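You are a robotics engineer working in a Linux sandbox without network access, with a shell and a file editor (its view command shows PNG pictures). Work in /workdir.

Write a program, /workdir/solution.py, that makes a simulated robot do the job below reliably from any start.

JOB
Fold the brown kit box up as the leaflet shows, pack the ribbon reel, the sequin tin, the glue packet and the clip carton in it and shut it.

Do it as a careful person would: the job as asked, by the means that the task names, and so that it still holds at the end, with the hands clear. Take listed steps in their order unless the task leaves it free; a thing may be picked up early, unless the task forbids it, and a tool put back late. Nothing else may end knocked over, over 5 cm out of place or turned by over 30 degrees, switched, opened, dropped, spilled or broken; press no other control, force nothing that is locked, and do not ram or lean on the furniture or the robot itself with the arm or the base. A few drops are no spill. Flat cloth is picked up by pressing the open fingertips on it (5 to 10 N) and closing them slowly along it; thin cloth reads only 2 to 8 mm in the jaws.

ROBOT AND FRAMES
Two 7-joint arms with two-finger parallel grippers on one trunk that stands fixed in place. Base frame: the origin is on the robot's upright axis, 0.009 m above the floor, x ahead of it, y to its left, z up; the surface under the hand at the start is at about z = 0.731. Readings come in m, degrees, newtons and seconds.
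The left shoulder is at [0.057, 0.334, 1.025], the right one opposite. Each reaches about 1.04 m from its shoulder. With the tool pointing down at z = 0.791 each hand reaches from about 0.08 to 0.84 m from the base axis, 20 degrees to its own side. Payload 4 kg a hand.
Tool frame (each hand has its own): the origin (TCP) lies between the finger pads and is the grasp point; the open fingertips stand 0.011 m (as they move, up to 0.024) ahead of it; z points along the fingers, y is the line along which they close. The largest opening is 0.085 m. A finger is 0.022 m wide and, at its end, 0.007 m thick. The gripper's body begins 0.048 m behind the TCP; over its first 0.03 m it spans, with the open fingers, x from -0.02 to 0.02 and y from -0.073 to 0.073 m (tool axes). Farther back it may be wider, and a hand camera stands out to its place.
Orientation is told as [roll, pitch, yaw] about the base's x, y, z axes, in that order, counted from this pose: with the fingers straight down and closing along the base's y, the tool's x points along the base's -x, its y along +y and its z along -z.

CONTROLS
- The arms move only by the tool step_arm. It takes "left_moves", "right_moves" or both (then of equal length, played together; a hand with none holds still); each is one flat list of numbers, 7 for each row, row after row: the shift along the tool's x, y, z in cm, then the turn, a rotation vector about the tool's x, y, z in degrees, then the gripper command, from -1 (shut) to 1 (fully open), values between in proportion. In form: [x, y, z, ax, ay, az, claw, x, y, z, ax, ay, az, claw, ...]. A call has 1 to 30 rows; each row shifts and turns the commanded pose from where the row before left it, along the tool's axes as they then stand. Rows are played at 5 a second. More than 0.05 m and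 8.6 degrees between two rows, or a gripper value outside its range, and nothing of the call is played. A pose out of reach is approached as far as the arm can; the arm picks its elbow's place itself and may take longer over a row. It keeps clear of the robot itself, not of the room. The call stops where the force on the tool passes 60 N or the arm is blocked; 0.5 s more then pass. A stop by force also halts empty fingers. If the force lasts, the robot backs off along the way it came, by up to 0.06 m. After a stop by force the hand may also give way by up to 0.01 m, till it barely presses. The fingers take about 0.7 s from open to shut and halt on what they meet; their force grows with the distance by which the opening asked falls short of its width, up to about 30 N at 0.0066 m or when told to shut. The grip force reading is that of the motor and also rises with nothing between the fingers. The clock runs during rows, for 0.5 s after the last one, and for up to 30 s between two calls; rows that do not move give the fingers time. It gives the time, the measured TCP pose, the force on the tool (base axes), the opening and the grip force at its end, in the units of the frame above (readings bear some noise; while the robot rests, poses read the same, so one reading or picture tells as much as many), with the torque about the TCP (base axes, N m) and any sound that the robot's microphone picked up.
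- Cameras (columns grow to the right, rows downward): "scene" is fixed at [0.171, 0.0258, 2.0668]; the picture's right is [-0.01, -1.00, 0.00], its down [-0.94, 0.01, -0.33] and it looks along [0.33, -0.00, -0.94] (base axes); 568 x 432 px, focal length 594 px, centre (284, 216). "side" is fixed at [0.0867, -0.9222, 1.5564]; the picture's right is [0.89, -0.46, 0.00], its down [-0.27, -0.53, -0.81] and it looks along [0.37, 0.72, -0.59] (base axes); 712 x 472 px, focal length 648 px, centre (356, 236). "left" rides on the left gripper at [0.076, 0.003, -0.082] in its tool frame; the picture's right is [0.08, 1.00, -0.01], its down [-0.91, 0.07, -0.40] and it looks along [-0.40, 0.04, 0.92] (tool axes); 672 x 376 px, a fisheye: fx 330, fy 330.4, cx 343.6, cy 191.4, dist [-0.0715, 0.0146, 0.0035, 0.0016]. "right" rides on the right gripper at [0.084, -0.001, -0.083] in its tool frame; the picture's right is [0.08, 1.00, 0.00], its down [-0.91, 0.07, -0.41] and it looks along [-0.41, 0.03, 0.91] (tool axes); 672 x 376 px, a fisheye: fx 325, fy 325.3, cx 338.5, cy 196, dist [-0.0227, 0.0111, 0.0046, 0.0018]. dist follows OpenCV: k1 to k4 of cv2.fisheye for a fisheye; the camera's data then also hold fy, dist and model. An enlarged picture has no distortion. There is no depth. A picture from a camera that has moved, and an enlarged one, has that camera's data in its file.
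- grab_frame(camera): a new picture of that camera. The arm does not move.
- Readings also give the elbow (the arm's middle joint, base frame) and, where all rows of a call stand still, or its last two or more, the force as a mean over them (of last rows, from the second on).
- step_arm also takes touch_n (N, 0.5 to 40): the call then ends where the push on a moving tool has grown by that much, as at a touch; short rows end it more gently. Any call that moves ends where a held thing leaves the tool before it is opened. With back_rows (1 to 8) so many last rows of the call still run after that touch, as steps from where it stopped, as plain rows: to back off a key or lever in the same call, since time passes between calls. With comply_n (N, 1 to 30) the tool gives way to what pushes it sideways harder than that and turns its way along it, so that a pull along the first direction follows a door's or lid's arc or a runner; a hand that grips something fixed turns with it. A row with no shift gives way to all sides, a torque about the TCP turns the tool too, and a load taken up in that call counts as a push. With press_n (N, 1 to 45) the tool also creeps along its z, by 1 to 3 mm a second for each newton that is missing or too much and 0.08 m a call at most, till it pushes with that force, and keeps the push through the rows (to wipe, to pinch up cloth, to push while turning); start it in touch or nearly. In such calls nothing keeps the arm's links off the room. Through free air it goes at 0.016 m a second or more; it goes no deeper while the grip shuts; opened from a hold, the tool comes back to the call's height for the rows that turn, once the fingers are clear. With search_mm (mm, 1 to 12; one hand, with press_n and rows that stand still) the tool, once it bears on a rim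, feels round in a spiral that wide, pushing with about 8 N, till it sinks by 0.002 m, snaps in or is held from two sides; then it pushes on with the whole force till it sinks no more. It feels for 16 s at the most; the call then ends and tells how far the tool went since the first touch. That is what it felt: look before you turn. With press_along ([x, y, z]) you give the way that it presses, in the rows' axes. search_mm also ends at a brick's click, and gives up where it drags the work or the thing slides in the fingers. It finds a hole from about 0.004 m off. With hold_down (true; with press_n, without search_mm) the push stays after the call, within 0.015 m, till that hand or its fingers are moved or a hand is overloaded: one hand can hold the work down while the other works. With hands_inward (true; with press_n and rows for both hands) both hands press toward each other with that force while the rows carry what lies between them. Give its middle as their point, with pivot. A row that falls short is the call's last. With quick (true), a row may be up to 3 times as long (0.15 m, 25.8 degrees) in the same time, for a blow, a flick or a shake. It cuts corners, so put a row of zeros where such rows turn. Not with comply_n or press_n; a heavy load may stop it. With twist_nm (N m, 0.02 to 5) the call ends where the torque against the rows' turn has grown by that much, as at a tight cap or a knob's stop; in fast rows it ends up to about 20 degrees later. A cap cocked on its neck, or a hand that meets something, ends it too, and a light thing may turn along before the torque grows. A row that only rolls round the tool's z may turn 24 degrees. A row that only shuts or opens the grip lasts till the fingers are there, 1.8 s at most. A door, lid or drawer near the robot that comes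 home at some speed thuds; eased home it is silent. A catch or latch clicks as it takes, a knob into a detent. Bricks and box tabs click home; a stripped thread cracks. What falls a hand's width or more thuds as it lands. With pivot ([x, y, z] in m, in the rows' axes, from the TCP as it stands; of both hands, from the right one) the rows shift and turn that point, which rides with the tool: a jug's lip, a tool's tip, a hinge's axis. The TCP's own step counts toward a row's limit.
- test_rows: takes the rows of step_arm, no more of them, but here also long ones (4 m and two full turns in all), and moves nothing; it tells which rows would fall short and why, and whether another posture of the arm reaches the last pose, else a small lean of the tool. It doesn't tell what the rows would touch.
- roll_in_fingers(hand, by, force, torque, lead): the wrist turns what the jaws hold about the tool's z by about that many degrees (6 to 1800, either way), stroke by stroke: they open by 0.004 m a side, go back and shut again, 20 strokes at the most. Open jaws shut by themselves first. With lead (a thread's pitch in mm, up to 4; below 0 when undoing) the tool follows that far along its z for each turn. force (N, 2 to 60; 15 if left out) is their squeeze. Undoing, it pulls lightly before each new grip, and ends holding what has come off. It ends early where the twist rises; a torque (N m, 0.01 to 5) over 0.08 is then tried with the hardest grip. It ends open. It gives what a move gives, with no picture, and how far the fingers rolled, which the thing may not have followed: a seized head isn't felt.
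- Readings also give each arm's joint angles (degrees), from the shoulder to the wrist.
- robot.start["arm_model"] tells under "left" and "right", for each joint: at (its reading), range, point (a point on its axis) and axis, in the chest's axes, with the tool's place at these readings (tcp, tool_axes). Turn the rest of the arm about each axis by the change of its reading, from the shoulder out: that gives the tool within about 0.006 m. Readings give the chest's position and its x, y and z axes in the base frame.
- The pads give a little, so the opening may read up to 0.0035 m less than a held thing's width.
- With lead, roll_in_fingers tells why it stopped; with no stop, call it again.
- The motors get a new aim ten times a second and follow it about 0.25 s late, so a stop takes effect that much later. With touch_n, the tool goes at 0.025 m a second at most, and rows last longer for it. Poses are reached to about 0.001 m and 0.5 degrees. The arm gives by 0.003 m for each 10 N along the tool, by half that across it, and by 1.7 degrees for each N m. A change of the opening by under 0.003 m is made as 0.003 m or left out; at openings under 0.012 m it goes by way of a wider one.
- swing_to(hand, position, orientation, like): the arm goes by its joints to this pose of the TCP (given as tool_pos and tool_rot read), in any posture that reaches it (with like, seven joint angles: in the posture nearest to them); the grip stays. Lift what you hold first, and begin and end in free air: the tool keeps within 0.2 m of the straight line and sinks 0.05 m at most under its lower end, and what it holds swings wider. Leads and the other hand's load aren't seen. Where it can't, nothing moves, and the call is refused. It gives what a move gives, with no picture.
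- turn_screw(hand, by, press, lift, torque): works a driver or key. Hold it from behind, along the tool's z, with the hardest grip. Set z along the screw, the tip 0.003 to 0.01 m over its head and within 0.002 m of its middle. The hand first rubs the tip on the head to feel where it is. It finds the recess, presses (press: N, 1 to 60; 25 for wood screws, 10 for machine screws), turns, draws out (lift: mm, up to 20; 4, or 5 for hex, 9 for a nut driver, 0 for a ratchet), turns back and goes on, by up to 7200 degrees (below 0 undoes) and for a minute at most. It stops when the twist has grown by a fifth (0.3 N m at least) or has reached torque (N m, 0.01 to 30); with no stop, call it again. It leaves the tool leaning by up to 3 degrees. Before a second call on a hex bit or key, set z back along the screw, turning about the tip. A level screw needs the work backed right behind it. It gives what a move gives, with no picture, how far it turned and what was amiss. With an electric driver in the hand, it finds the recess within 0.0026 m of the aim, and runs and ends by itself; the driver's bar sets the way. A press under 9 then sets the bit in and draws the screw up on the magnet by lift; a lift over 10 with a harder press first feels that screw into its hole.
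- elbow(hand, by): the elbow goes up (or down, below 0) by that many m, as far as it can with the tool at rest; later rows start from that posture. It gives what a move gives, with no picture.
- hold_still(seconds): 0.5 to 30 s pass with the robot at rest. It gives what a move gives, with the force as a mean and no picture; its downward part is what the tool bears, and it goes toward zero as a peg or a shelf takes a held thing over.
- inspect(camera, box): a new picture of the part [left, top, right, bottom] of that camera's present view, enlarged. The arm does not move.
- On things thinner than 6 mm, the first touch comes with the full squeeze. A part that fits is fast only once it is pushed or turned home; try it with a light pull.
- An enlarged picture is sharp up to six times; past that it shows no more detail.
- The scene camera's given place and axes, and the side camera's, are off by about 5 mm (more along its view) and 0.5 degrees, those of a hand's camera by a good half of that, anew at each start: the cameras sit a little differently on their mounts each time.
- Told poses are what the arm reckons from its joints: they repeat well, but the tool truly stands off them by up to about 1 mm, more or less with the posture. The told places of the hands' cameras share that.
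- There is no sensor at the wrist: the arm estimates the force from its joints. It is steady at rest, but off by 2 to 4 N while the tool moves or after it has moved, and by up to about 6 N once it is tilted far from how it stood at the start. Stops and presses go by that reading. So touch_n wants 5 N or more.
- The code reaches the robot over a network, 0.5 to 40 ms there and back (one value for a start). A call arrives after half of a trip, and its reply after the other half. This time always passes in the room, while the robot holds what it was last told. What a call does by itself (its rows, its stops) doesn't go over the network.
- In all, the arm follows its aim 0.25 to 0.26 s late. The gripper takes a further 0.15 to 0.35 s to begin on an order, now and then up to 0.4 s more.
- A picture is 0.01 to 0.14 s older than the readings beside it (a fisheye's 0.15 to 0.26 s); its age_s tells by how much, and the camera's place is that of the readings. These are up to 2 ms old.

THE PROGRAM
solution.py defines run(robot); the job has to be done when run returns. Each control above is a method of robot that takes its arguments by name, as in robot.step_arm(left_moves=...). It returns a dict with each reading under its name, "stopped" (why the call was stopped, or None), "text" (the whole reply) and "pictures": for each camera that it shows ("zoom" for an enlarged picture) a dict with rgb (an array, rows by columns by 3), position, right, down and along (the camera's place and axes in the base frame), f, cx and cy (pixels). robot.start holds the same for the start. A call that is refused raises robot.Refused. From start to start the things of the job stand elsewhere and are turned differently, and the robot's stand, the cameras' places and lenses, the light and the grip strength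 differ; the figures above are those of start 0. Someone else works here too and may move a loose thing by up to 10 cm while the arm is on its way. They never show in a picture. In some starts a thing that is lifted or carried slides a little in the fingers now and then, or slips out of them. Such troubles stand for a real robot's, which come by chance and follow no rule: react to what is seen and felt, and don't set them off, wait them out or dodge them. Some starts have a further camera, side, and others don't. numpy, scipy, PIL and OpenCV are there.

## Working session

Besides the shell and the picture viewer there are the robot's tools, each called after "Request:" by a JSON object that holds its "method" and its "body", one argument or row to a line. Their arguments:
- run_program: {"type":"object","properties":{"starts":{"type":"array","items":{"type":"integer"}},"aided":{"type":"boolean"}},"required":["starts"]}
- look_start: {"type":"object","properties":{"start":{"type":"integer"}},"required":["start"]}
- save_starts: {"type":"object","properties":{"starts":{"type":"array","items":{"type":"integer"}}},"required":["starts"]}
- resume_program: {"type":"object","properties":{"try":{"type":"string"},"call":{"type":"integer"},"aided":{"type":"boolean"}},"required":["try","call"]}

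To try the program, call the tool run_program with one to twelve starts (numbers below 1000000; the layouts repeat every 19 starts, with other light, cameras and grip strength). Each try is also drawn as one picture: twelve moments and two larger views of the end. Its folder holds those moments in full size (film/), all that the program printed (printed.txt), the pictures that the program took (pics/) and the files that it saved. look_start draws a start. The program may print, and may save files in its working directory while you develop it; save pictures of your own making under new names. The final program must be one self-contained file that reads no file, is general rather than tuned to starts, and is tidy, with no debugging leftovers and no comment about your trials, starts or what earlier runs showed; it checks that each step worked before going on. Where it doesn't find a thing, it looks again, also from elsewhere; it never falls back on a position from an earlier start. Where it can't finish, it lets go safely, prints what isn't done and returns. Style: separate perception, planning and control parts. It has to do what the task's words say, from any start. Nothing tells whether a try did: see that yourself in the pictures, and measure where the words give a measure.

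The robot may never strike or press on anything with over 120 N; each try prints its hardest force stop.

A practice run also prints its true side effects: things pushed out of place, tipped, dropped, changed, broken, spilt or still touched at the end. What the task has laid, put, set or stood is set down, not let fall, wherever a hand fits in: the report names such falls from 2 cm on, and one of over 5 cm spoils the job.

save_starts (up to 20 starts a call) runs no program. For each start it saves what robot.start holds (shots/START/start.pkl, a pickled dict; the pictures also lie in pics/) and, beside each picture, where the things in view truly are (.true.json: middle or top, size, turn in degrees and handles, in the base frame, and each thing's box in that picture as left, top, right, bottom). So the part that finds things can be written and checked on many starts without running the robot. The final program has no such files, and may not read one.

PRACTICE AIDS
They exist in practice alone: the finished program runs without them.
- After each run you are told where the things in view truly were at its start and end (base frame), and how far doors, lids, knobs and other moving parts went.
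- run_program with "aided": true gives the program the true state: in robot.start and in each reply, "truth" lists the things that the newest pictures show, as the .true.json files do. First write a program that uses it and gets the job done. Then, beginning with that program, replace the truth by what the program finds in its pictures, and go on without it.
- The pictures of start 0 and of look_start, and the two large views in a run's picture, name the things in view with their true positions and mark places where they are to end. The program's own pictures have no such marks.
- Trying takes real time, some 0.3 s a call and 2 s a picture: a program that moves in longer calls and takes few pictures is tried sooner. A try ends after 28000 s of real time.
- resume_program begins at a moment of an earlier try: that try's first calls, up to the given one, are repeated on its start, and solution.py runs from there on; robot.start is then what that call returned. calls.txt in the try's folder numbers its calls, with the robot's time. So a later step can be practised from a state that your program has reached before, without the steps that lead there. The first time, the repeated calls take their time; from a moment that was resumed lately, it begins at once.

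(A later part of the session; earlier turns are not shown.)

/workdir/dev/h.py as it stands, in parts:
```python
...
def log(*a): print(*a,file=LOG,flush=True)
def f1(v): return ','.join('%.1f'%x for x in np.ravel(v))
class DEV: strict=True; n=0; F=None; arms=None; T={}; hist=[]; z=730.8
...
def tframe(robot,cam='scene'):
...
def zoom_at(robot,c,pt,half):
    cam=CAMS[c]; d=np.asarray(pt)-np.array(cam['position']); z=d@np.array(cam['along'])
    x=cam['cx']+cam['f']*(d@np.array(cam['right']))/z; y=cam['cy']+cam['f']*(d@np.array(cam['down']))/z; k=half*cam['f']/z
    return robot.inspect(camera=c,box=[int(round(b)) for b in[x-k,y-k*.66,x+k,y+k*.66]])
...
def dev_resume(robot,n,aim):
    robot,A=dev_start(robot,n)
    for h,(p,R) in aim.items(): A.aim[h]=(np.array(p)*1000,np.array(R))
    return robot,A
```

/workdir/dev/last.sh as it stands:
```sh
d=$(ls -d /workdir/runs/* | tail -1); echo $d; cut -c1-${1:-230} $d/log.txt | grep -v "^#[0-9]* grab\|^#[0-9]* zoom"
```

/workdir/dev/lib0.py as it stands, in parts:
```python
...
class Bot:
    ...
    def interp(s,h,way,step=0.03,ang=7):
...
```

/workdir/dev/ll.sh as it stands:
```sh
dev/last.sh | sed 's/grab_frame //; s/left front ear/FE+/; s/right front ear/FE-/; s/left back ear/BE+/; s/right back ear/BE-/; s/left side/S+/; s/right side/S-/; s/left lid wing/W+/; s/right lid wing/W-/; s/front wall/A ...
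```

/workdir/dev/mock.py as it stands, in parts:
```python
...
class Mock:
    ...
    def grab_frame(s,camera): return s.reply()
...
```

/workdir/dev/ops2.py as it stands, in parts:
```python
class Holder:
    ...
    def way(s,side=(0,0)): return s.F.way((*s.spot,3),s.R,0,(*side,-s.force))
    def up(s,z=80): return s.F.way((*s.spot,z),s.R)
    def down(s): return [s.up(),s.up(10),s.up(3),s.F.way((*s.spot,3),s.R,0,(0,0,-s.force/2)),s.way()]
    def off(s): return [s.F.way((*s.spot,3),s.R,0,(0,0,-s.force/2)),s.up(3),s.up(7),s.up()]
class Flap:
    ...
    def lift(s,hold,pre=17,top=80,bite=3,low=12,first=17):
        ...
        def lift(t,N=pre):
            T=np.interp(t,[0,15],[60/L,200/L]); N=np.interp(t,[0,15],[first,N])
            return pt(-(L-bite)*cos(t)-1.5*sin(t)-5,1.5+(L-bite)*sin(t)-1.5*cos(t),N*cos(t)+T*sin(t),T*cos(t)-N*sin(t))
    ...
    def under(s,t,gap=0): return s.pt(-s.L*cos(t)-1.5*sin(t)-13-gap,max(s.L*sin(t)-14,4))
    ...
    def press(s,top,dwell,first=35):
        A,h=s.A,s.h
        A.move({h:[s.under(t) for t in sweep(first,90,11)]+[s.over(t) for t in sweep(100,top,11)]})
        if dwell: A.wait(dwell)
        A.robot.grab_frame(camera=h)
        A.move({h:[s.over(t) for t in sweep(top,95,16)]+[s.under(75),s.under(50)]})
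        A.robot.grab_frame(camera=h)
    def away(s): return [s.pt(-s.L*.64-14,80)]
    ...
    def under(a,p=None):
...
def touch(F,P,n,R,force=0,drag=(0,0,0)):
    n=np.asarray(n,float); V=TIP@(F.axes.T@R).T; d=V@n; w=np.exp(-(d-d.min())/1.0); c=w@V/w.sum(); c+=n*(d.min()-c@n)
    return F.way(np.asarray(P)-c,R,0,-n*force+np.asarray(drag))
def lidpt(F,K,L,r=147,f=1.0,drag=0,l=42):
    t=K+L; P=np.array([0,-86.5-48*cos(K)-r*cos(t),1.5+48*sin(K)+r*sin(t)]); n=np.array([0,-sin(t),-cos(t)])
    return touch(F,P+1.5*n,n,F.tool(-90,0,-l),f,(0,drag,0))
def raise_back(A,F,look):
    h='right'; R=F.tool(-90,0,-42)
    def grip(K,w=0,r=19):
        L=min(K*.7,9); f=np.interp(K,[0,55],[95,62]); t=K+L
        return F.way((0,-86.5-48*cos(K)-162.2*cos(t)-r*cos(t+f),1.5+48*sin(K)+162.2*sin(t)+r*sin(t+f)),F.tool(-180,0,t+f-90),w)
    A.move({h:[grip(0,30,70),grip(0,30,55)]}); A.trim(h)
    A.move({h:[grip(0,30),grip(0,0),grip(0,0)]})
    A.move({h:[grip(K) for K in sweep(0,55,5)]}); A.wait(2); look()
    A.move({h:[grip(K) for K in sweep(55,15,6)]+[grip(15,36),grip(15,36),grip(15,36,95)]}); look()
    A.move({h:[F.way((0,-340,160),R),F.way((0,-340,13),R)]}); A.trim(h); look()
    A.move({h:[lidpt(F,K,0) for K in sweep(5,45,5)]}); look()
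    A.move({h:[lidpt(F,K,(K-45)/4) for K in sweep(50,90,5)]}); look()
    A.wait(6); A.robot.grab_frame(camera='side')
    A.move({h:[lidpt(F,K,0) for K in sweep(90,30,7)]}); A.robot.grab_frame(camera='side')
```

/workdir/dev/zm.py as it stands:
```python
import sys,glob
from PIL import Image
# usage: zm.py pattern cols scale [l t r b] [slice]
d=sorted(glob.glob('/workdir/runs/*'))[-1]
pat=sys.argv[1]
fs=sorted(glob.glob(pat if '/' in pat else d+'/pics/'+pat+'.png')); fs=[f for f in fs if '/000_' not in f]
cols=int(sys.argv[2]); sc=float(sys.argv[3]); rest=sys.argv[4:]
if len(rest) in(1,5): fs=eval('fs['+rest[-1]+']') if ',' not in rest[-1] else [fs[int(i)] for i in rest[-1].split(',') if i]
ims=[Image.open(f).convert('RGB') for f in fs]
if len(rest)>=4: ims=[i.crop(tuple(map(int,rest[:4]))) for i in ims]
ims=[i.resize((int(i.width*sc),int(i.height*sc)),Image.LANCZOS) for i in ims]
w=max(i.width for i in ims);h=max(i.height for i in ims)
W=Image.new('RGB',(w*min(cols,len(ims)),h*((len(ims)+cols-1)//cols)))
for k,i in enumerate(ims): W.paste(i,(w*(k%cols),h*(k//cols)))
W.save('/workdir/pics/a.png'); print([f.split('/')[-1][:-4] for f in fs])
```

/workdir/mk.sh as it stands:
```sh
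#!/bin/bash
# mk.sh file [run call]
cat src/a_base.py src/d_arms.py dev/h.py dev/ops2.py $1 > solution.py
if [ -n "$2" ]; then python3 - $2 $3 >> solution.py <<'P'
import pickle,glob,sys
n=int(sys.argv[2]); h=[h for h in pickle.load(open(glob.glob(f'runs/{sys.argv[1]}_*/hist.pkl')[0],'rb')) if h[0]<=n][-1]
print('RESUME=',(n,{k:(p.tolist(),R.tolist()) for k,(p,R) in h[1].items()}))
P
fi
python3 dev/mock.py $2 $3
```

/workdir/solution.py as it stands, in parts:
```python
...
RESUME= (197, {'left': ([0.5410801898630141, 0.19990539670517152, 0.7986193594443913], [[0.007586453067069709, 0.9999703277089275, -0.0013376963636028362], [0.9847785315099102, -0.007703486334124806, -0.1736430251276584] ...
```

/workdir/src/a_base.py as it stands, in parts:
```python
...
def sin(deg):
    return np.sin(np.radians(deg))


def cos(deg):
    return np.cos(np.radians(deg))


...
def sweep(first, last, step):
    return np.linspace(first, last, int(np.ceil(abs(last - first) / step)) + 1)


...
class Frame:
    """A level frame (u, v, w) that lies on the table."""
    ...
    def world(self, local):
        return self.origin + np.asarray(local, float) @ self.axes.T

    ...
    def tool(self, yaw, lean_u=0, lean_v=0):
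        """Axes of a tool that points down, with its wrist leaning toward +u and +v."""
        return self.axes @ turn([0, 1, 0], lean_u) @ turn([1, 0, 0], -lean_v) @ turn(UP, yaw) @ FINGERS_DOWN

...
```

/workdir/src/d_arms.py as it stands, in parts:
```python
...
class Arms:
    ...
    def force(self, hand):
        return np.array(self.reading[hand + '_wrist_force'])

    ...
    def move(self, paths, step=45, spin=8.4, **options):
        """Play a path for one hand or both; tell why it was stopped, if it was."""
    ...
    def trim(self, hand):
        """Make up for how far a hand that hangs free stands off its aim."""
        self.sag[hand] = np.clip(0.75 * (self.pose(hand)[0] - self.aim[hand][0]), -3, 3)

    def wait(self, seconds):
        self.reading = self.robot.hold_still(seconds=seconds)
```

View /workdir/pics/a.png

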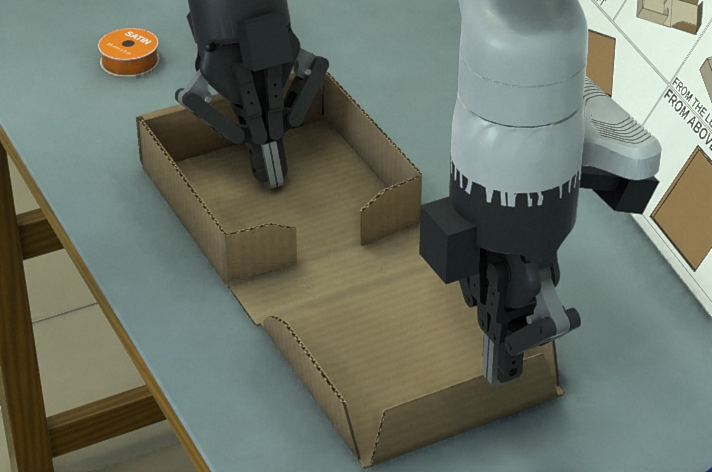

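```bash
cd /workdir
cat > dev/e10.py <<'E'
def run(robot):
    robot,A=dev_resume(robot,*RESUME); F=DEV.F=Frame(543.3,101.9,730.8,-0.4)
    look=lambda: robot.grab_frame(camera='side')
    DEV.strict=False
    for KL in(((85,75),(80,81)),((80,85),(80,89)),((85,89),),((90,89),)):
        A.move({'right':[lidpt(F,K,L,125) for K,L in KL]}); look()
        if np.linalg.norm(A.force('right'))>25: break
    else:
        for f in(4,10): A.move({'right':[lidpt(F,90,92,125,f,2)]}); look()
        A.wait(8); look()
    A.move({'right':[lidpt(F,90,L,125,0) for L in(88,80,60,20)]}); look()
    A.wait(5)
    zoom_at(robot,'side',F.world((0,0,40)),200)
E
./mk.sh dev/e10.py 035 197
```

```text
mock ok: calls 18 time 19
```

Request:
{"method": "resume_program", "body": {
  "try": "035_start0",
  "call": 197,
  "aided": true
}}

```text
start 0: the program ran to its end; ended at 335 s after 10 calls; force stops 0; side effects: kit box roll is still touched; kit box lid is still touched; picture: runs/036_start0/film.png
truly, at the start (base frame, m): brown kit box middle [0.594, 0.102, 0.732], turned 177.0 degrees; ribbon reel middle [0.512, 0.345, 0.74], turned -66.0 degrees; brown kit box inside top [0.594, 0.1, 0.734], turned 177.0 degrees; sequin tin middle [0.617, 0.333, 0.74], turned -93.0 degrees; glue packet middle [0.485, -0.352, 0.74], turned -113.0 degrees; clip carton middle [0.649, -0.341, 0.739], turned -75.0 degrees; brown kit box lid flap middle [0.58, -0.215, 0.732], turned to 0.0 degrees (shut 90.0, open 0.0); brown kit box right lid wing middle [0.489, -0.113, 0.732], turned to 0.0 degrees (shut 90.0, open 0.0); brown kit box lid middle [0.585, -0.114, 0.732], turned to 0.0 degrees (shut 90.0, open 0.0); brown kit box right front ear middle [0.494, 0.219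, 0.732], turned to -0.0 degrees (shut 90.0, open 0.0); brown kit box left lid wing middle [0.68, -0.121, 0.732], turned to 0.0 degrees (shut 90.0, open 0.0); brown kit box right back ear middle [0.484, -0.003, 0.732], turned to 0.0 degrees (shut 90.0, open 0.0); brown kit box inner wall middle [0.602, 0.267, 0.732], turned to 0.0 degrees (shut 90.0, open 0.0); brown kit box wall top middle [0.6, 0.24, 0.732], turned to -0.0 degrees (shut 90.0, open 0.0); brown kit box back wall middle [0.589, -0.009, 0.732], turned to -0.0 degrees (shut 90.0, open 0.0); brown kit box front wall middle [0.599, 0.213, 0.732], turned to -0.0 degrees (shut 90.0, open 0.0)
truly, at the end (base frame, m): brown kit box middle [0.548, 0.107, 0.732], turned -178.0 degrees; ribbon reel middle [0.512, 0.345, 0.74], turned -66.0 degrees; brown kit box inside top [0.548, 0.105, 0.734], turned -178.0 degrees; sequin tin middle [0.617, 0.333, 0.74], turned -93.0 degrees; glue packet middle [0.485, -0.352, 0.74], turned -113.0 degrees; clip carton middle [0.649, -0.341, 0.739], turned -75.0 degrees; brown kit box wall top middle [0.546, 0.189, 0.78], turned to 91.2 degrees (shut 90.0, open 0.0); brown kit box front wall middle [0.546, 0.193, 0.756], turned to 90.6 degrees (shut 90.0, open 0.0); brown kit box inner wall middle [0.546, 0.186, 0.756], turned to 87.9 degrees (shut 90.0, open 0.0); brown kit box lid flap middle [0.549, 0.089, 0.913], turned to 92.8 degrees (shut 90.0, open 0.0); brown kit box lid middle [0.551, 0.036, 0.85], turned to 49.5 degrees (shut 90.0, open 0.0); brown kit box right lid wing middle [0.475, 0.052, 0.844], turned to 96.8 degrees (shut 90.0, open 0.0); brown kit box left lid wing middle [0.623, 0.057, 0.844], turned to 101.5 degrees (shut 90.0, open 0.0); brown kit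 box right side middle [0.467, 0.104, 0.756], turned to 90.6 degrees (shut 90.0, open 0.0); brown kit box left side middle [0.63, 0.109, 0.756], turned to 89.5 degrees (shut 90.0, open 0.0); brown kit box back wall middle [0.551, 0.01, 0.754], turned to 66.3 degrees (shut 90.0, open 0.0)
truly, parts that move: brown kit box lid flap turns from 90 (shut) to 0 (open) degrees: 0 at the start, 0 to 172 on the way, 92.8 at the end; brown kit box right lid wing turns from 90 (shut) to 0 (open) degrees: 0 at the start, 0 to 163 on the way, 96.8 at the end; brown kit box lid turns from 90 (shut) to 0 (open) degrees: 0 at the start, -0.3 to 75.1 on the way, 49.5 at the end; brown kit box right front ear turns from 90 (shut) to 0 (open) degrees: -0 at the start, -0 to 90.1 on the way, 90.1 at the end; brown kit box left lid wing turns from 90 (shut) to 0 (open) degrees: 0 at the start, 0 to 170.7 on the way, 101.5 at the end; brown kit box right back ear turns from 90 (shut) to 0 (open) degrees: 0 at the start, 0 to 87.8 on the way, 86.9 at the end; brown kit box inner wall turns from 90 (shut) to 0 (open) degrees: 0 at the start, 0 to 88.5 on the way, 87.9 at the end; brown kit box wall top turns from 90 (shut) to 0 (open) degrees: -0 at the start, -0 to 91.2 on the way, 91.2 at the end
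```

```bash
cd /workdir && dev/ll.sh | sed 's/BE+=81.9, //; s/BE-=86.[56]//'; python3 dev/zm.py '*zoom' 1 1 -1:
```

```text
/workdir/runs/036_start0
#198 run |r 1.0,31.7,97.2 e=1.3,0.9,0.1 f=0.9,-2.3,-0.2 
#199 <lambda> side T: back=90.5, W+=101.5, lid=69.9, flap=88.5, W-=96.9
#200 run |r 1.4,34.5,86.2 e=1.7,-1.1,6.0 f=5.4,5.9,-11.4 
#201 <lambda> side T: back=90.6, W+=101.5, lid=75.1, flap=90.8, W-=96.9
#202 run |l 0.4,96.6,49.2 e=3.1,2.6,5.1 f=-2.6,-2.8,-8.6 |r 3.7,37.4,86.0 e=3.8,-4.0,16.1 f=7.2,14.4,-26.4 
#203 <lambda> side T: back=90.7, W+=101.5, lid=75.0, flap=91.0, W-=96.9
#204 run |r 1.7,-51.6,159.7 e=1.8,1.1,-0.8 f=2.0,0.7,0.2 
#205 <lambda> side T: back=66.3, A=90.6, C=87.9, W+=101.5, lid=49.5, flap=92.8, FE-=90.1, W-=96.8
#206 run 
#207 run inspect side T: back=66.3, A=90.6, C=87.9, W+=101.5, lid=49.5, flap=92.8, FE-=90.1, W-=96.8
['255_zoom']
```

View /workdir/pics/a.png

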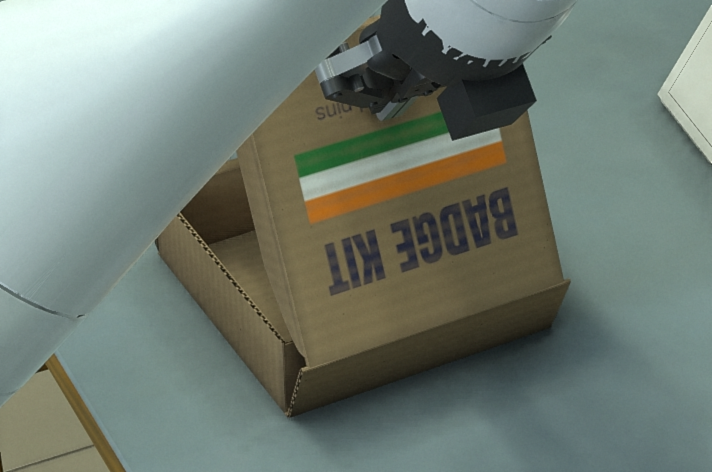

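```bash
cd /workdir && cat > dev/e10.py <<'E'
def run(robot):
    robot,A=dev_resume(robot,*RESUME); F=DEV.F=Frame(543.3,101.9,730.8,-0.4)
    look=lambda: robot.grab_frame(camera='side')
    DEV.strict=False; RL=F.tool(270,0,10)
    A.move({'left':[F.way((0,93,57),RL),F.way((0,97,56),RL)]})
    A.move({'right':[lidpt(F,90,73,125)]})
    A.move({'left':[F.way((0,84,55),RL)]},step=5); look()
    A.move({'right':[lidpt(F,90,79,125)]},step=5); look()
    if np.linalg.norm(A.force('right'))<8:
        A.move({'left':[F.way((0,100,58),RL)]})
        for L in(85,89): A.move({'right':[lidpt(F,90,L,125)]},step=5); look()
        for f in(4,10): A.move({'right':[lidpt(F,90,92,125,f,0)]}); look()
        A.wait(8); look()
    A.move({'right':[lidpt(F,90,L,125,0) for L in(88,80,60,20)]}); look()
    A.wait(5)
    zoom_at(robot,'side',F.world((0,0,40)),200)
E
./mk.sh dev/e10.py 035 197
```

```text
call 5 run:328 clearance 9.3 base cam 2 reach 551
mock ok: calls 21 time 23
```

Request:
{"method": "resume_program", "body": {
  "try": "035_start0",
  "call": 197,
  "aided": true
}}

```text
start 0: the program ran to its end; ended at 349 s after 21 calls; force stops 0; side effects: kit box lid is still touched; picture: runs/037_start0/film.png
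truly, at the start (base frame, m): brown kit box middle [0.594, 0.102, 0.732], turned 177.0 degrees; ribbon reel middle [0.512, 0.345, 0.74], turned -66.0 degrees; brown kit box inside top [0.594, 0.1, 0.734], turned 177.0 degrees; sequin tin middle [0.617, 0.333, 0.74], turned -93.0 degrees; glue packet middle [0.485, -0.352, 0.74], turned -113.0 degrees; clip carton middle [0.649, -0.341, 0.739], turned -75.0 degrees; brown kit box lid flap middle [0.58, -0.215, 0.732], turned to 0.0 degrees (shut 90.0, open 0.0); brown kit box right lid wing middle [0.489, -0.113, 0.732], turned to 0.0 degrees (shut 90.0, open 0.0); brown kit box lid middle [0.585, -0.114, 0.732], turned to 0.0 degrees (shut 90.0, open 0.0); brown kit box right front ear middle [0.494, 0.219, 0.732], turned to -0.0 degrees (shut 90.0, open 0.0); brown kit box left lid wing middle [0.68, -0.121, 0.732], turned to 0.0 degrees (shut 90.0, open 0.0); brown kit box right back ear middle [0.484, -0.003, 0.732], turned to 0.0 degrees (shut 90.0, open 0.0); brown kit box inner wall middle [0.602, 0.267, 0.732], turned to 0.0 degrees (shut 90.0, open 0.0); brown kit box wall top middle [0.6, 0.24, 0.732], turned to -0.0 degrees (shut 90.0, open 0.0); brown kit box back wall middle [0.589, -0.009, 0.732], turned to -0.0 degrees (shut 90.0, open 0.0); brown kit box front wall middle [0.599, 0.213, 0.732], turned to -0.0 degrees (shut 90.0, open 0.0)
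truly, at the end (base frame, m): brown kit box middle [0.543, 0.102, 0.732], turned 180.0 degrees; ribbon reel middle [0.512, 0.345, 0.74], turned -66.0 degrees; sequin tin middle [0.617, 0.333, 0.74], turned -93.0 degrees; glue packet middle [0.485, -0.352, 0.74], turned -113.0 degrees; clip carton middle [0.649, -0.341, 0.739], turned -75.0 degrees; brown kit box wall top middle [0.544, 0.185, 0.78], turned to 90.6 degrees (shut 90.0, open 0.0); brown kit box lid flap middle [0.543, 0.084, 0.904], turned to 102.9 degrees (shut 90.0, open 0.0); brown kit box front wall middle [0.544, 0.189, 0.756], turned to 89.4 degrees (shut 90.0, open 0.0); brown kit box inner wall middle [0.544, 0.181, 0.756], turned to 88.5 degrees (shut 90.0, open 0.0); brown kit box lid middle [0.543, 0.03, 0.845], turned to 58.7 degrees (shut 90.0, open 0.0); brown kit box left lid wing middle [0.616, 0.047, 0.839], turned to 101.5 degrees (shut 90.0, open 0.0); brown kit box right lid wing middle [0.468, 0.048, 0.839], turned to 96.9 degrees (shut 90.0, open 0.0); brown kit box right side middle [0.462, 0.102, 0.756], turned to 90.6 degrees (shut 90.0, open 0.0); brown kit box left side middle [0.625, 0.101, 0.756], turned to 89.5 degrees (shut 90.0, open 0.0); brown kit box back wall middle [0.543, 0.003, 0.753], turned to 60.0 degrees (shut 90.0, open 0.0); brown kit box right back ear middle [0.488, 0.018, 0.756], turned to 88.1 degrees (shut 90.0, open 0.0)
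truly, parts that move: brown kit box lid flap turns from 90 (shut) to 0 (open) degrees: 0 at the start, 0 to 106.9 on the way, 102.9 at the end; brown kit box right lid wing turns from 90 (shut) to 0 (open) degrees: 0 at the start, 0 to 96.9 on the way, 96.9 at the end; brown kit box lid turns from 90 (shut) to 0 (open) degrees: 0 at the start, 0 to 92.5 on the way, 58.7 at the end; brown kit box right front ear turns from 90 (shut) to 0 (open) degrees: -0 at the start, -0 to -0 on the way, -0 at the end; brown kit box left lid wing turns from 90 (shut) to 0 (open) degrees: 0 at the start, 0 to 101.5 on the way, 101.5 at the end; brown kit box right back ear turns from 90 (shut) to 0 (open) degrees: 0 at the start, 0 to 88.1 on the way, 88.1 at the end; brown kit box inner wall turns from 90 (shut) to 0 (open) degrees: 0 at the start, 0 to 88.5 on the way, 88.5 at the end; brown kit box wall top turns from 90 (shut) to 0 (open) degrees: -0 at the start, -0 to 90.7 on the way, 90.6 at the end
```

```bash
cd /workdir && dev/ll.sh | sed 's/BE+=81.9, //; s/BE-=86.[56]//'; python3 dev/zm.py '*zoom' 1 1 -1:
```

```text
/workdir/runs/037_start0
#198 run |l 0.4,97.6,55.0 
#199 run |r 0.9,40.8,93.5 
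#200 run |l -0.0,84.6,53.6 
#201 <lambda> side T: back=90.4, W+=101.5, lid=72.7, flap=104.4, W-=96.9
#202 run |r 1.4,44.7,80.9 e=1.6,0.8,0.1 f=1.5,-1.9,-0.9 
#203 <lambda> side T: back=90.5, W+=101.5, lid=78.7, flap=106.9, W-=96.9
#204 run |l -0.3,100.3,57.3 
#205 run |r 0.9,46.7,67.7 
#206 <lambda> side T: back=90.5, W+=101.5, lid=84.9, flap=102.9, W-=96.9
#207 run |r 1.1,47.3,58.7 e=1.3,0.8,-0.4 f=0.6,-2.1,-0.5 
#208 <lambda> side T: back=90.5, W+=101.5, lid=89.2, flap=102.8, W-=96.9
#209 run |r 1.1,47.1,52.0 e=1.8,1.2,2.1 f=1.4,-2.3,-3.6 
#210 <lambda> side T: back=90.4, W+=101.5, lid=92.3, flap=103.3, W-=96.9
#211 run |r 1.1,47.1,51.8 e=2.7,2.4,7.2 f=1.5,-2.7,-8.5 
#212 <lambda> side T: back=90.5, W+=101.5, lid=92.3, flap=103.4, W-=96.9
#213 run 
#214 <lambda> side T: back=90.3, W+=101.5, lid=92.5, flap=104.0, W-=96.9
#215 run |r 2.1,-52.4,160.3 e=2.1,0.2,-0.2 f=2.3,-0.5,0.6 
#216 <lambda> side T: back=60.0, W+=101.5, lid=58.5, flap=102.9, BE-=88.1, W-=96.9
#217 run 
#218 run inspect side T: back=60.0, W+=101.5, lid=58.7, flap=102.9, BE-=88.1, W-=96.9
['267_zoom']
```

View /workdir/pics/a.png

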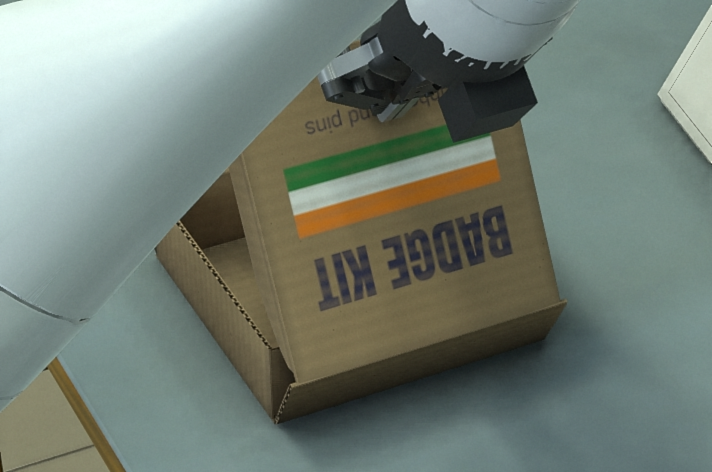

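```bash
cd /workdir
cat >> dev/ops2.py <<'E'
def lidframe(K,L):
    t=K+L; return np.array([0,-86.5-48*cos(K),1.5+48*sin(K)]),np.array([0,-cos(t),sin(t)]),np.array([0,sin(t),cos(t)])
def wingpt(F,R,su,K,L,W,f=0,s=122,d=22,gap=0):
    o,a,b=lidframe(K,L); x=np.array([su,0,0.])
    n=x*sin(W)-b*cos(W); P=o+s*a+76.5*x+d*(x*cos(W)+b*sin(W))+(1.5+gap)*n
    return touch(F,P,n,R,f,b*1.0)
def pack(A,F,h,t,spot,yaw,high):
    c=np.array(t['centre'])*1000; sz=np.array(t['size'])*1000; G=Frame(c[0],c[1],F.origin[2],F.yaw if h=='left' else t['yaw']); w=sz[1]
    R=G.tool(yaw if h=='left' else 0); Q=F.tool(yaw); o=min(w+22,85); g=w-3
    A.move({h:[G.way((0,0,high),R,o),G.way((0,0,40),R,o)]}); A.trim(h)
    A.move({h:[G.way((0,0,4),R,o),G.way((0,0,4),R,g),G.way((0,0,4),R,g)]},step=20); log('  size',f1(sz),A.reading[h+'_grip_force'])
    A.move({h:[G.way((0,0,high),R,g),F.way((*spot,high),Q,g),F.way((*spot,60),Q,g),F.way((*spot,20),Q,g)]}); A.trim(h)
    A.move({h:[F.way((*spot,7),Q,g)]+[F.way((*spot,7),Q,w+6)]*3},step=8)
    A.move({h:[F.way((*spot,high),Q,w+6)]})
E
sed -i 's/f=np.interp(K,\[0,55\],\[95,62\])/f=np.interp(K,[0,48],[100,74])/; s/sweep(0,55,5)/sweep(0,48,5)/; s/sweep(55,15,6)/sweep(48,15,6)/' dev/ops2.py
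python3 - <<'E'
s=open('/workdir/dev/ops2.py').read()
s=s.replace("""    A.wait(6); A.robot.grab_frame(camera='side')
    A.move({h:[lidpt(F,K,0) for K in sweep(90,30,7)]}); A.robot.grab_frame(camera='side')""","""    A.wait(6)
    A.move({h:[lidpt(F,K,0) for K in sweep(90,30,7)]}); look()""")
open('/workdir/dev/ops2.py','w').write(s)
E
cat > dev/e11.py <<'E'
def run(robot):
    robot,A=dev_resume(robot,*RESUME); F=DEV.F=Frame(543.4,100.7,730.8,-0.4)
    look=lambda: robot.grab_frame(camera='right')
    hold=Holder(A,Frame(542.2,101.7,730.8,-0.6),'left',(0,-200),F.tool(270,0,22),24)
    RR=F.tool(-270)
    near=Flap(A,F,'right',RR,(-76.5,-245),(1,0),39.8); far=Flap(A,F,'right',RR,(76.5,-245),(-1,0),39.8)
    near.lift(hold); A.move({'right':[near.under(t) for t in sweep(35,92,11)]}); A.wait(5); look(); A.move({'right':[near.under(t) for t in (70,50,35)]})
    A.move({'right':near.away()+[F.way((-100,-320,80),RR),F.way((120,-320,80),RR)]})
    far.lift(hold); far.press(165,5)
    F=tframe(robot,None)
    flap=Flap(A,F,'right',F.tool(-180),(0,-296.7),(0,1),38.3)
    A.move({'right':far.away()+[F.way((100,-340,80),RR)]})
    flap.lift(hold); flap.press(170,6)
    A.move({'right':flap.away(),'left':hold.off()})
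    hold=Holder(A,F,'left',(0,10),F.tool(270,0,20),15)
    A.move({'left':[F.way((0,-200,110),hold.R),hold.up(110)]+hold.down()})
    F=tframe(robot,'right')
    raise_back(A,F,look)
    A.move({'left':hold.off()+[F.way((0,240,200),F.tool(180),85)],'right':[F.way((0,-330,110),F.tool(-90,0,-42)),F.way((0,-440,240),F.tool(-90),85)]})
    robot.grab_frame(camera='left'); T=dict(DEV.T); look(); T.update(DEV.T)
    pack(A,F,'left',T['ribbon reel'],(-30,29),180,100)
    pack(A,F,'left',T['sequin tin'],(30,29),180,100)
    A.move({'left':[F.way((0,240,120),F.tool(270))]})
    pack(A,F,'right',T['glue packet'],(-30,-36),-90,240)
    pack(A,F,'right',T['clip carton'],(30,-36),-90,240)
    F=tframe(robot,'right')
    A.move({'right':[F.way((-100,-300,240),F.tool(0))]})
    zoom_at(robot,'side',F.world((0,-50,60)),240)
E
./mk.sh dev/e11.py 030 117 2>&1 | tail -5
```

```text
                                                                                                                        ~~~~~^^^
  File "/workdir/solution.py", line 355, in run
    pack(A,F,'left',T['ribbon reel'],(-30,29),180,100)
                    ~^^^^^^^^^^^^^^^
KeyError: 'ribbon reel'
```

Request:
{"method": "resume_program", "body": {
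  "try": "030_start0",
  "call": 117,
  "aided": true
}}

```text
start 0: the program ran to its end; ended at 323 s after 74 calls; force stops 0; side effects: none; picture: runs/038_start0/film.png
truly, at the start (base frame, m): brown kit box middle [0.594, 0.102, 0.732], turned 177.0 degrees; ribbon reel middle [0.512, 0.345, 0.74], turned -66.0 degrees; brown kit box inside top [0.594, 0.1, 0.734], turned 177.0 degrees; sequin tin middle [0.617, 0.333, 0.74], turned -93.0 degrees; glue packet middle [0.485, -0.352, 0.74], turned -113.0 degrees; clip carton middle [0.649, -0.341, 0.739], turned -75.0 degrees; brown kit box lid flap middle [0.58, -0.215, 0.732], turned to 0.0 degrees (shut 90.0, open 0.0); brown kit box right lid wing middle [0.489, -0.113, 0.732], turned to 0.0 degrees (shut 90.0, open 0.0); brown kit box lid middle [0.585, -0.114, 0.732], turned to 0.0 degrees (shut 90.0, open 0.0); brown kit box right front ear middle [0.494, 0.219, 0.732], turned to -0.0 degrees (shut 90.0, open 0.0); brown kit box left lid wing middle [0.68, -0.121, 0.732], turned to 0.0 degrees (shut 90.0, open 0.0); brown kit box right back ear middle [0.484, -0.003, 0.732], turned to 0.0 degrees (shut 90.0, open 0.0); brown kit box inner wall middle [0.602, 0.267, 0.732], turned to 0.0 degrees (shut 90.0, open 0.0); brown kit box wall top middle [0.6, 0.24, 0.732], turned to -0.0 degrees (shut 90.0, open 0.0); brown kit box back wall middle [0.589, -0.009, 0.732], turned to -0.0 degrees (shut 90.0, open 0.0); brown kit box front wall middle [0.599, 0.213, 0.732], turned to -0.0 degrees (shut 90.0, open 0.0)
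truly, at the end (base frame, m): brown kit box middle [0.544, 0.104, 0.732], turned 180.0 degrees; ribbon reel middle [0.514, 0.134, 0.743], turned -66.0 degrees; brown kit box inside top [0.544, 0.103, 0.734], turned 180.0 degrees; sequin tin middle [0.574, 0.13, 0.743], turned -93.0 degrees; glue packet middle [0.514, 0.065, 0.743], turned -91.0 degrees; clip carton middle [0.574, 0.065, 0.742], turned -91.0 degrees; brown kit box lid flap middle [0.543, -0.13, 0.882], turned to 93.9 degrees (shut 90.0, open 0.0); brown kit box wall top middle [0.545, 0.188, 0.78], turned to 90.7 degrees (shut 90.0, open 0.0); brown kit box front wall middle [0.545, 0.191, 0.756], turned to 89.4 degrees (shut 90.0, open 0.0); brown kit box inner wall middle [0.545, 0.184, 0.756], turned to 88.5 degrees (shut 90.0, open 0.0); brown kit box right lid wing middle [0.454, -0.074, 0.828], turned to 50.2 degrees (shut 90.0, open 0.0); brown kit box lid middle [0.543, -0.082, 0.815], turned to 0.1 degrees (shut 90.0, open 0.0); brown kit box left lid wing middle [0.618, -0.073, 0.832], turned to 96.8 degrees (shut 90.0, open 0.0); brown kit box right side middle [0.463, 0.105, 0.756], turned to 90.7 degrees (shut 90.0, open 0.0); brown kit box left side middle [0.626, 0.104, 0.756], turned to 89.2 degrees (shut 90.0, open 0.0); brown kit box right back ear middle [0.49, 0.02, 0.756], turned to 86.9 degrees (shut 90.0, open 0.0)
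truly, parts that move: brown kit box lid flap turns from 90 (shut) to 0 (open) degrees: 0 at the start, 0 to 170.9 on the way, 93.9 at the end; brown kit box right lid wing turns from 90 (shut) to 0 (open) degrees: 0 at the start, 0 to 89 on the way, 50.2 at the end; brown kit box lid turns from 90 (shut) to 0 (open) degrees: 0 at the start, -0.4 to 11.8 on the way, 0.1 at the end; brown kit box right front ear turns from 90 (shut) to 0 (open) degrees: -0 at the start, -0 to 89.6 on the way, 89.6 at the end; brown kit box left lid wing turns from 90 (shut) to 0 (open) degrees: 0 at the start, 0 to 165.2 on the way, 96.8 at the end; brown kit box right back ear turns from 90 (shut) to 0 (open) degrees: 0 at the start, 0 to 90 on the way, 86.9 at the end; brown kit box inner wall turns from 90 (shut) to 0 (open) degrees: 0 at the start, 0 to 88.5 on the way, 88.5 at the end; brown kit box wall top turns from 90 (shut) to 0 (open) degrees: -0 at the start, -0 to 90.8 on the way, 90.7 at the end
```

```bash
cd /workdir && dev/ll.sh | sed 's/BE+=81.9, //; s/BE-=86.[56]//' | grep -v "lift\|press |"; python3 dev/zm.py '*zoom' 1 1 -1:
```

```text
/workdir/runs/038_start0
#122 run |r -91.2,-243.3,26.2 e=-1.5,1.4,0.7 f=4.1,-2.2,-2.3 
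#123 run 
#124 <lambda> right T: , W-=89.0
#125 run |r -122.6,-244.5,8.2 
#126 run |r 120.7,-319.3,78.2 e=0.8,0.5,-1.6 f=0.9,-0.4,1.9 
#132 press 
#133 press right T: W+=165.2, , W-=50.2
#135 press right T: W+=96.9, , W-=50.2
   frame 543.7,100.6,-0.5 8
#136 run |r 99.8,-339.5,79.4 e=0.4,0.8,-1.4 f=-0.2,-1.1,-0.6 
#142 press 
#143 press right T: W+=96.8, flap=170.9, , W-=50.2
#145 press right T: W+=96.8, flap=101.1, , W-=50.2
#146 run |l -1.5,-198.9,78.6 |r 0.5,-334.9,79.7 e=0.3,1.0,-2.1 f=-0.1,-0.3,0.3 
#147 run |l 0.7,11.4,6.2 e=4.1,-0.2,11.4 f=-1.2,-0.5,-21.3 
#148 run right T: flap=101.1, 
   frame 543.7,101.3,-0.5 6
#149 raise_back |r 0.8,-286.6,55.7 e=0.5,1.3,-1.7 f=-1.2,0.8,-1.9 w=30.0 
#150 raise_back |r 0.1,-294.0,19.6 e=0.4,0.4,-1.8 f=-1.1,1.8,0.1 w=2.7 
#151 raise_back |r -0.2,-195.2,187.2 e=0.3,0.2,-1.4 f=3.2,0.8,1.7 w=2.7 
#152 raise_back 
#153 <lambda> right T: back=45.7, BE+=85.8, W+=96.8, lid=11.8, flap=73.3, BE-=87.3
#154 raise_back |r 0.1,-240.7,164.4 e=0.4,-0.2,-2.2 f=-0.2,-0.9,-0.5 w=35.9 
#155 <lambda> right T: back=16.1, W+=96.8, flap=93.9, 
#156 raise_back |r 0.3,-339.9,11.9 e=0.9,0.9,-2.5 f=1.8,-0.8,-0.1 
#157 <lambda> right T: flap=93.9, 
#158 raise_back |r 0.0,-231.6,130.3 e=0.8,0.9,-1.8 f=2.0,-0.5,0.9 
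#159 <lambda> right T: BE+=85.0, lid=7.8, flap=93.9, BE-=86.9
#160 raise_back |r -0.4,-66.5,187.4 
#161 <lambda> right T: back=90.5, BE+=90.0, W+=96.8, lid=10.8, flap=93.9, BE-=90.0
#162 raise_back 
#163 raise_back |r 0.3,-262.1,90.0 e=0.9,0.7,-1.0 f=1.8,0.1,0.5 
#164 <lambda> right T: BE+=85.2, flap=93.9, BE-=86.9
#165 run |l 0.7,240.1,199.7 w=85.0 |r 1.4,-440.0,239.7 e=2.1,0.6,-2.0 f=1.3,0.2,1.5 w=84.6 
#166 run left T: W+=96.8, flap=93.9
#167 <lambda> right T: W+=96.8, flap=93.9, BE-=86.9, W-=50.2
#168 pack |l -34.5,243.5,39.6 w=75.3 
#169 pack |l -33.6,244.2,4.4 w=51.9 
  size 53.0,53.0,18.0 16.1
#170 pack |l -29.0,29.4,20.2 w=51.9 
#171 pack |l -29.6,29.4,8.1 w=59.3 
#172 pack |l -30.4,29.0,98.5 e=0.2,0.2,-1.9 f=-2.1,0.3,0.5 w=59.3 
#173 pack |l 70.4,233.5,38.4 e=-0.4,1.3,-2.1 f=-2.3,0.1,0.4 w=73.3 
#174 pack |l 70.9,232.7,4.4 e=-0.7,1.3,-1.6 f=-2.2,1.5,1.9 w=50.3 
  size 51.0,51.0,19.0 17.0
#175 pack |l 30.1,29.1,21.2 w=50.3 
#176 pack |l 30.1,28.9,7.0 w=57.7 
#177 pack |l 29.7,29.6,99.5 e=-0.2,1.3,-1.3 f=-3.4,1.2,1.7 w=57.7 
#178 run |l -0.0,240.0,120.8 
#179 pack |r -54.5,-452.5,39.0 e=1.3,1.8,-2.9 f=1.8,0.8,0.5 w=60.1 
#180 pack |r -54.5,-453.1,5.0 e=1.5,1.9,-1.5 f=0.3,-1.7,0.5 w=37.4 
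  size 47.0,38.0,19.0 6.3
#181 pack |r -30.6,-36.1,22.0 w=37.4 
#182 pack |r -29.8,-34.7,6.8 e=0.7,2.0,-0.6 f=1.7,0.1,0.1 w=44.1 
#183 pack |r -29.6,-36.6,240.7 w=44.1 
#184 pack |r 109.8,-440.0,37.0 e=1.4,2.2,-3.3 f=0.6,0.4,0.8 w=55.0 
#185 pack |r 109.2,-440.7,3.9 e=1.4,2.2,-2.9 f=0.2,0.2,-1.3 w=33.1 
  size 51.0,33.0,18.0 7.1
#186 pack |r 29.9,-35.8,21.6 e=1.0,1.7,-1.2 f=0.4,-0.4,0.7 w=33.1 
#187 pack |r 29.7,-35.0,7.3 e=0.5,2.1,-0.7 f=0.0,-0.2,-0.1 w=39.8 
#188 pack |r 30.0,-36.4,239.7 e=0.9,0.7,-1.3 f=-0.6,-0.5,0.1 w=39.8 
#189 run right T: back=39.9, BE+=85.2, W+=96.8, flap=93.9, W-=50.2
   frame 544.4,104.4,-0.3 4
#190 run |r -99.2,-301.1,238.8 e=1.6,0.1,-2.1 f=0.3,-2.4,1.1 
#191 run inspect side T: W+=96.8, flap=93.9, BE-=86.9, W-=50.2
['235_zoom']
```

View /workdir/pics/a.png

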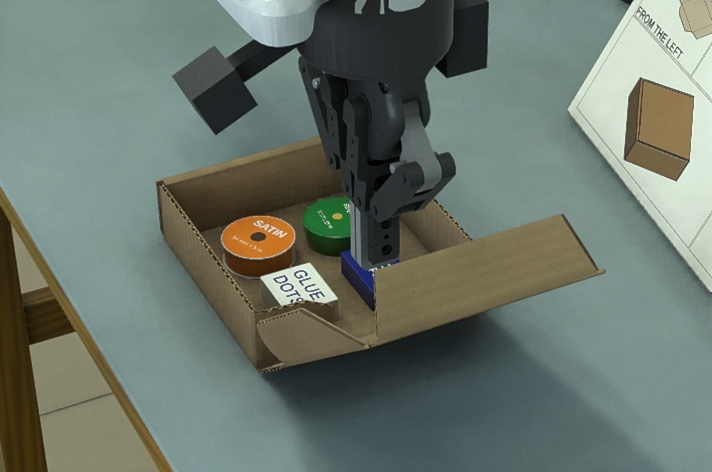

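```bash
cd /workdir
cat > dev/e12.py <<'E'
def run(robot):
    robot,A=dev_resume(robot,*RESUME); F=DEV.F=Frame(544.4,104.4,730.8,-0.3)
    look=lambda: robot.grab_frame(camera='side')
    DEV.strict=False; RL=F.tool(270,0,10)
    def w(K,L,gap=0):
        t=K+L; W=np.interp(t,[55,100],[50,97])
        return wingpt(F,F.tool(0,-15,np.interp(t,[35,100],[-35,0])),-1,K,L,W,0 if gap else (W-50)*2.5/22+.8,gap=gap)
    a=w(22,0,30)
    A.move({'left':[F.way((0,93,80),RL),F.way((0,93,55),RL),F.way((0,93,49),RL,0,(0,0,-22))],'right':[a._replace(tip=a.tip+[-10,0,150]),a._replace(tip=a.tip+[-10,0,0])]}); A.trim('right')
    A.move({'right':[w(K,0) for K in sweep(22,55,5)]}); look()
    A.move({'right':[w(K,(K-50)/4) for K in sweep(58,90,4)]}); zoom_at(robot,'side',F.world((0,-30,90)),200)
    for Ls in((14,20,26,32),(37,42),(48,54),(61,68)):
        A.move({'right':[w(90,L) for L in Ls]}); look()
        if np.linalg.norm(A.force('right'))>18: return
    R=F.tool(0,-10,-5)
    def top(L,f=2,gap=0):
        o,a,b=lidframe(90,L); return touch(F,o+a*110-b*(1.5+gap)+[-55,0,0],-b,R,f)
    a=w(90,68,8)
    A.move({'right':[a,a._replace(tip=a.tip+[0,0,50]),top(68,0,25)]}); look()
    A.move({'right':[top(68),top(72)]},step=10); look()
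    A.move({'left':[F.way((0,93,49),RL),F.way((0,93,57),RL),F.way((0,87,55),RL)]},step=5); look()
    A.move({'right':[top(79)]},step=5); look()
    if np.linalg.norm(A.force('right'))<12:
        A.move({'left':[F.way((0,100,58),RL)]})
        A.move({'right':[top(85),top(91,4)]},step=5); look()
        A.wait(8)
    A.move({'right':[top(90,0,10),top(90,0,90)]}); look()
    A.wait(25)
    zoom_at(robot,'side',F.world((0,0,40)),200)
E
./mk.sh dev/e12.py 038 191 2>&1 | tail -5
```

```text
call 20 run:356 clearance 5.3 link2 link2 2 reach 584
call 23 run:359 clearance 6.7 link2 link2 5 reach 586
call 26 run:361 clearance 7.0 link2 link2 0 reach 605
mock ok: calls 29 time 53
```

Request:
{"method": "resume_program", "body": {
  "try": "038_start0",
  "call": 191,
  "aided": true
}}

```text
start 0: the program ran to its end; ended at 335 s after 13 calls; force stops 0; side effects: kit box roll is still touched; kit box right dust is still touched; picture: runs/039_start0/film.png
truly, at the start (base frame, m): brown kit box middle [0.594, 0.102, 0.732], turned 177.0 degrees; ribbon reel middle [0.512, 0.345, 0.74], turned -66.0 degrees; brown kit box inside top [0.594, 0.1, 0.734], turned 177.0 degrees; sequin tin middle [0.617, 0.333, 0.74], turned -93.0 degrees; glue packet middle [0.485, -0.352, 0.74], turned -113.0 degrees; clip carton middle [0.649, -0.341, 0.739], turned -75.0 degrees; brown kit box lid flap middle [0.58, -0.215, 0.732], turned to 0.0 degrees (shut 90.0, open 0.0); brown kit box right lid wing middle [0.489, -0.113, 0.732], turned to 0.0 degrees (shut 90.0, open 0.0); brown kit box lid middle [0.585, -0.114, 0.732], turned to 0.0 degrees (shut 90.0, open 0.0); brown kit box right front ear middle [0.494, 0.219, 0.732], turned to -0.0 degrees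 (shut 90.0, open 0.0); brown kit box left lid wing middle [0.68, -0.121, 0.732], turned to 0.0 degrees (shut 90.0, open 0.0); brown kit box right back ear middle [0.484, -0.003, 0.732], turned to 0.0 degrees (shut 90.0, open 0.0); brown kit box inner wall middle [0.602, 0.267, 0.732], turned to 0.0 degrees (shut 90.0, open 0.0); brown kit box wall top middle [0.6, 0.24, 0.732], turned to -0.0 degrees (shut 90.0, open 0.0); brown kit box back wall middle [0.589, -0.009, 0.732], turned to -0.0 degrees (shut 90.0, open 0.0); brown kit box front wall middle [0.599, 0.213, 0.732], turned to -0.0 degrees (shut 90.0, open 0.0)
truly, at the end (base frame, m): brown kit box middle [0.549, 0.102, 0.734], turned -178.0 degrees; brown kit box lid flap middle [0.546, 0.18, 0.801], turned to 93.9 degrees (shut 90.0, open 0.0); brown kit box wall top middle [0.546, 0.187, 0.78], turned to 90.4 degrees (shut 90.0, open 0.0); brown kit box front wall middle [0.546, 0.19, 0.756], turned to 89.4 degrees (shut 90.0, open 0.0); brown kit box inner wall middle [0.546, 0.183, 0.756], turned to 88.7 degrees (shut 90.0, open 0.0); brown kit box right lid wing middle [0.453, 0.098, 0.801], turned to 7.6 degrees (shut 90.0, open 0.0); brown kit box right side middle [0.467, 0.1, 0.758], turned to 89.2 degrees (shut 90.0, open 0.0); brown kit box lid middle [0.549, 0.097, 0.802], turned to 74.5 degrees (shut 90.0, open 0.0); brown kit box left lid wing middle [0.623, 0.107, 0.785], turned to 96.7 degrees (shut 90.0, open 0.0); brown kit box left side middle [0.631, 0.106, 0.758], turned to 89.2 degrees (shut 90.0, open 0.0); brown kit box right back ear middle [0.496, 0.024, 0.76], turned to 103.5 degrees (shut 90.0, open 0.0); brown kit box back wall middle [0.552, 0.017, 0.76], turned to 91.1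 degrees (shut 90.0, open 0.0); brown kit box left back ear middle [0.607, 0.028, 0.76], turned to 103.0 degrees (shut 90.0, open 0.0); box leaflet middle [0.876, -0.021, 0.863], turned -98.0 degrees
truly, parts that move: brown kit box lid flap turns from 90 (shut) to 0 (open) degrees: 0 at the start, 0 to 170.9 on the way, 93.9 at the end; brown kit box right lid wing turns from 90 (shut) to 0 (open) degrees: 0 at the start, 0 to 89 on the way, 7.6 at the end; brown kit box lid turns from 90 (shut) to 0 (open) degrees: 0 at the start, -0.4 to 74.5 on the way, 74.5 at the end; brown kit box right front ear turns from 90 (shut) to 0 (open) degrees: -0 at the start, -0 to -0 on the way, -0 at the end; brown kit box left lid wing turns from 90 (shut) to 0 (open) degrees: 0 at the start, 0 to 165.2 on the way, 96.7 at the end; brown kit box right back ear turns from 90 (shut) to 0 (open) degrees: 0 at the start, 0 to 103.5 on the way, 103.5 at the end; brown kit box inner wall turns from 90 (shut) to 0 (open) degrees: 0 at the start, 0 to 88.7 on the way, 88.7 at the end; brown kit box wall top turns from 90 (shut) to 0 (open) degrees: -0 at the start, -0 to 90.8 on the way, 90.4 at the end
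```

```bash
cd /workdir && dev/ll.sh | sed 's/BE+=81.9, //; s/BE-=86.[56]//' | grep -v "lift\|press |"; python3 dev/zm.py '*zoom' 2 .9 -2:
```

```text
/workdir/runs/039_start0
#192 run |l -2.0,93.2,49.0 e=3.4,-1.2,10.6 f=-2.2,0.1,-18.7 |r -130.6,-249.6,50.2 
#193 run |r -98.4,-177.3,140.7 
#194 <lambda> side T: W+=96.8, lid=1.3, flap=93.9, BE-=87.8, W-=50.3
#195 run |r -82.0,-40.3,164.0 
#196 run inspect side T: back=90.5, W+=96.7, lid=23.4, flap=93.9, BE-=90.0, W-=50.5 tilt 2
#197 run |r -83.3,-0.4,138.8 e=-1.8,0.4,0.1 f=4.1,0.6,-0.1 
#198 <lambda> side T: back=90.5, BE+=90.0, W+=96.7, lid=44.6, flap=93.9, BE-=90.0, W-=50.5, wall to
#199 run |r -83.6,14.2,123.7 e=-2.3,0.8,0.9 f=6.6,0.8,-2.3 
#200 <lambda> side T: back=90.8, BE+=96.4, W+=96.7, lid=53.6, flap=93.9, BE-=97.3, W-=37.5, wall to
#201 run |l -1.2,92.8,49.2 e=4.1,-1.6,10.8 f=-2.9,-0.3,-17.6 |r -79.9,27.2,102.1 e=1.2,0.8,1.4 f=0.9,1.7,-1.2 
#202 <lambda> side T: back=91.0, BE+=102.9, W+=96.7, lid=65.7, flap=93.9, BE-=103.3, W-=18.6, wall 
#203 run |r -80.7,32.6,83.0 e=0.3,-2.4,11.0 f=5.0,10.1,-18.3 
#204 <lambda> side T: back=91.1, BE+=103.0, W+=96.7, lid=74.5, flap=93.9, BE-=103.5, W-=7.6, wall t
['236_zoom', '242_zoom']
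```

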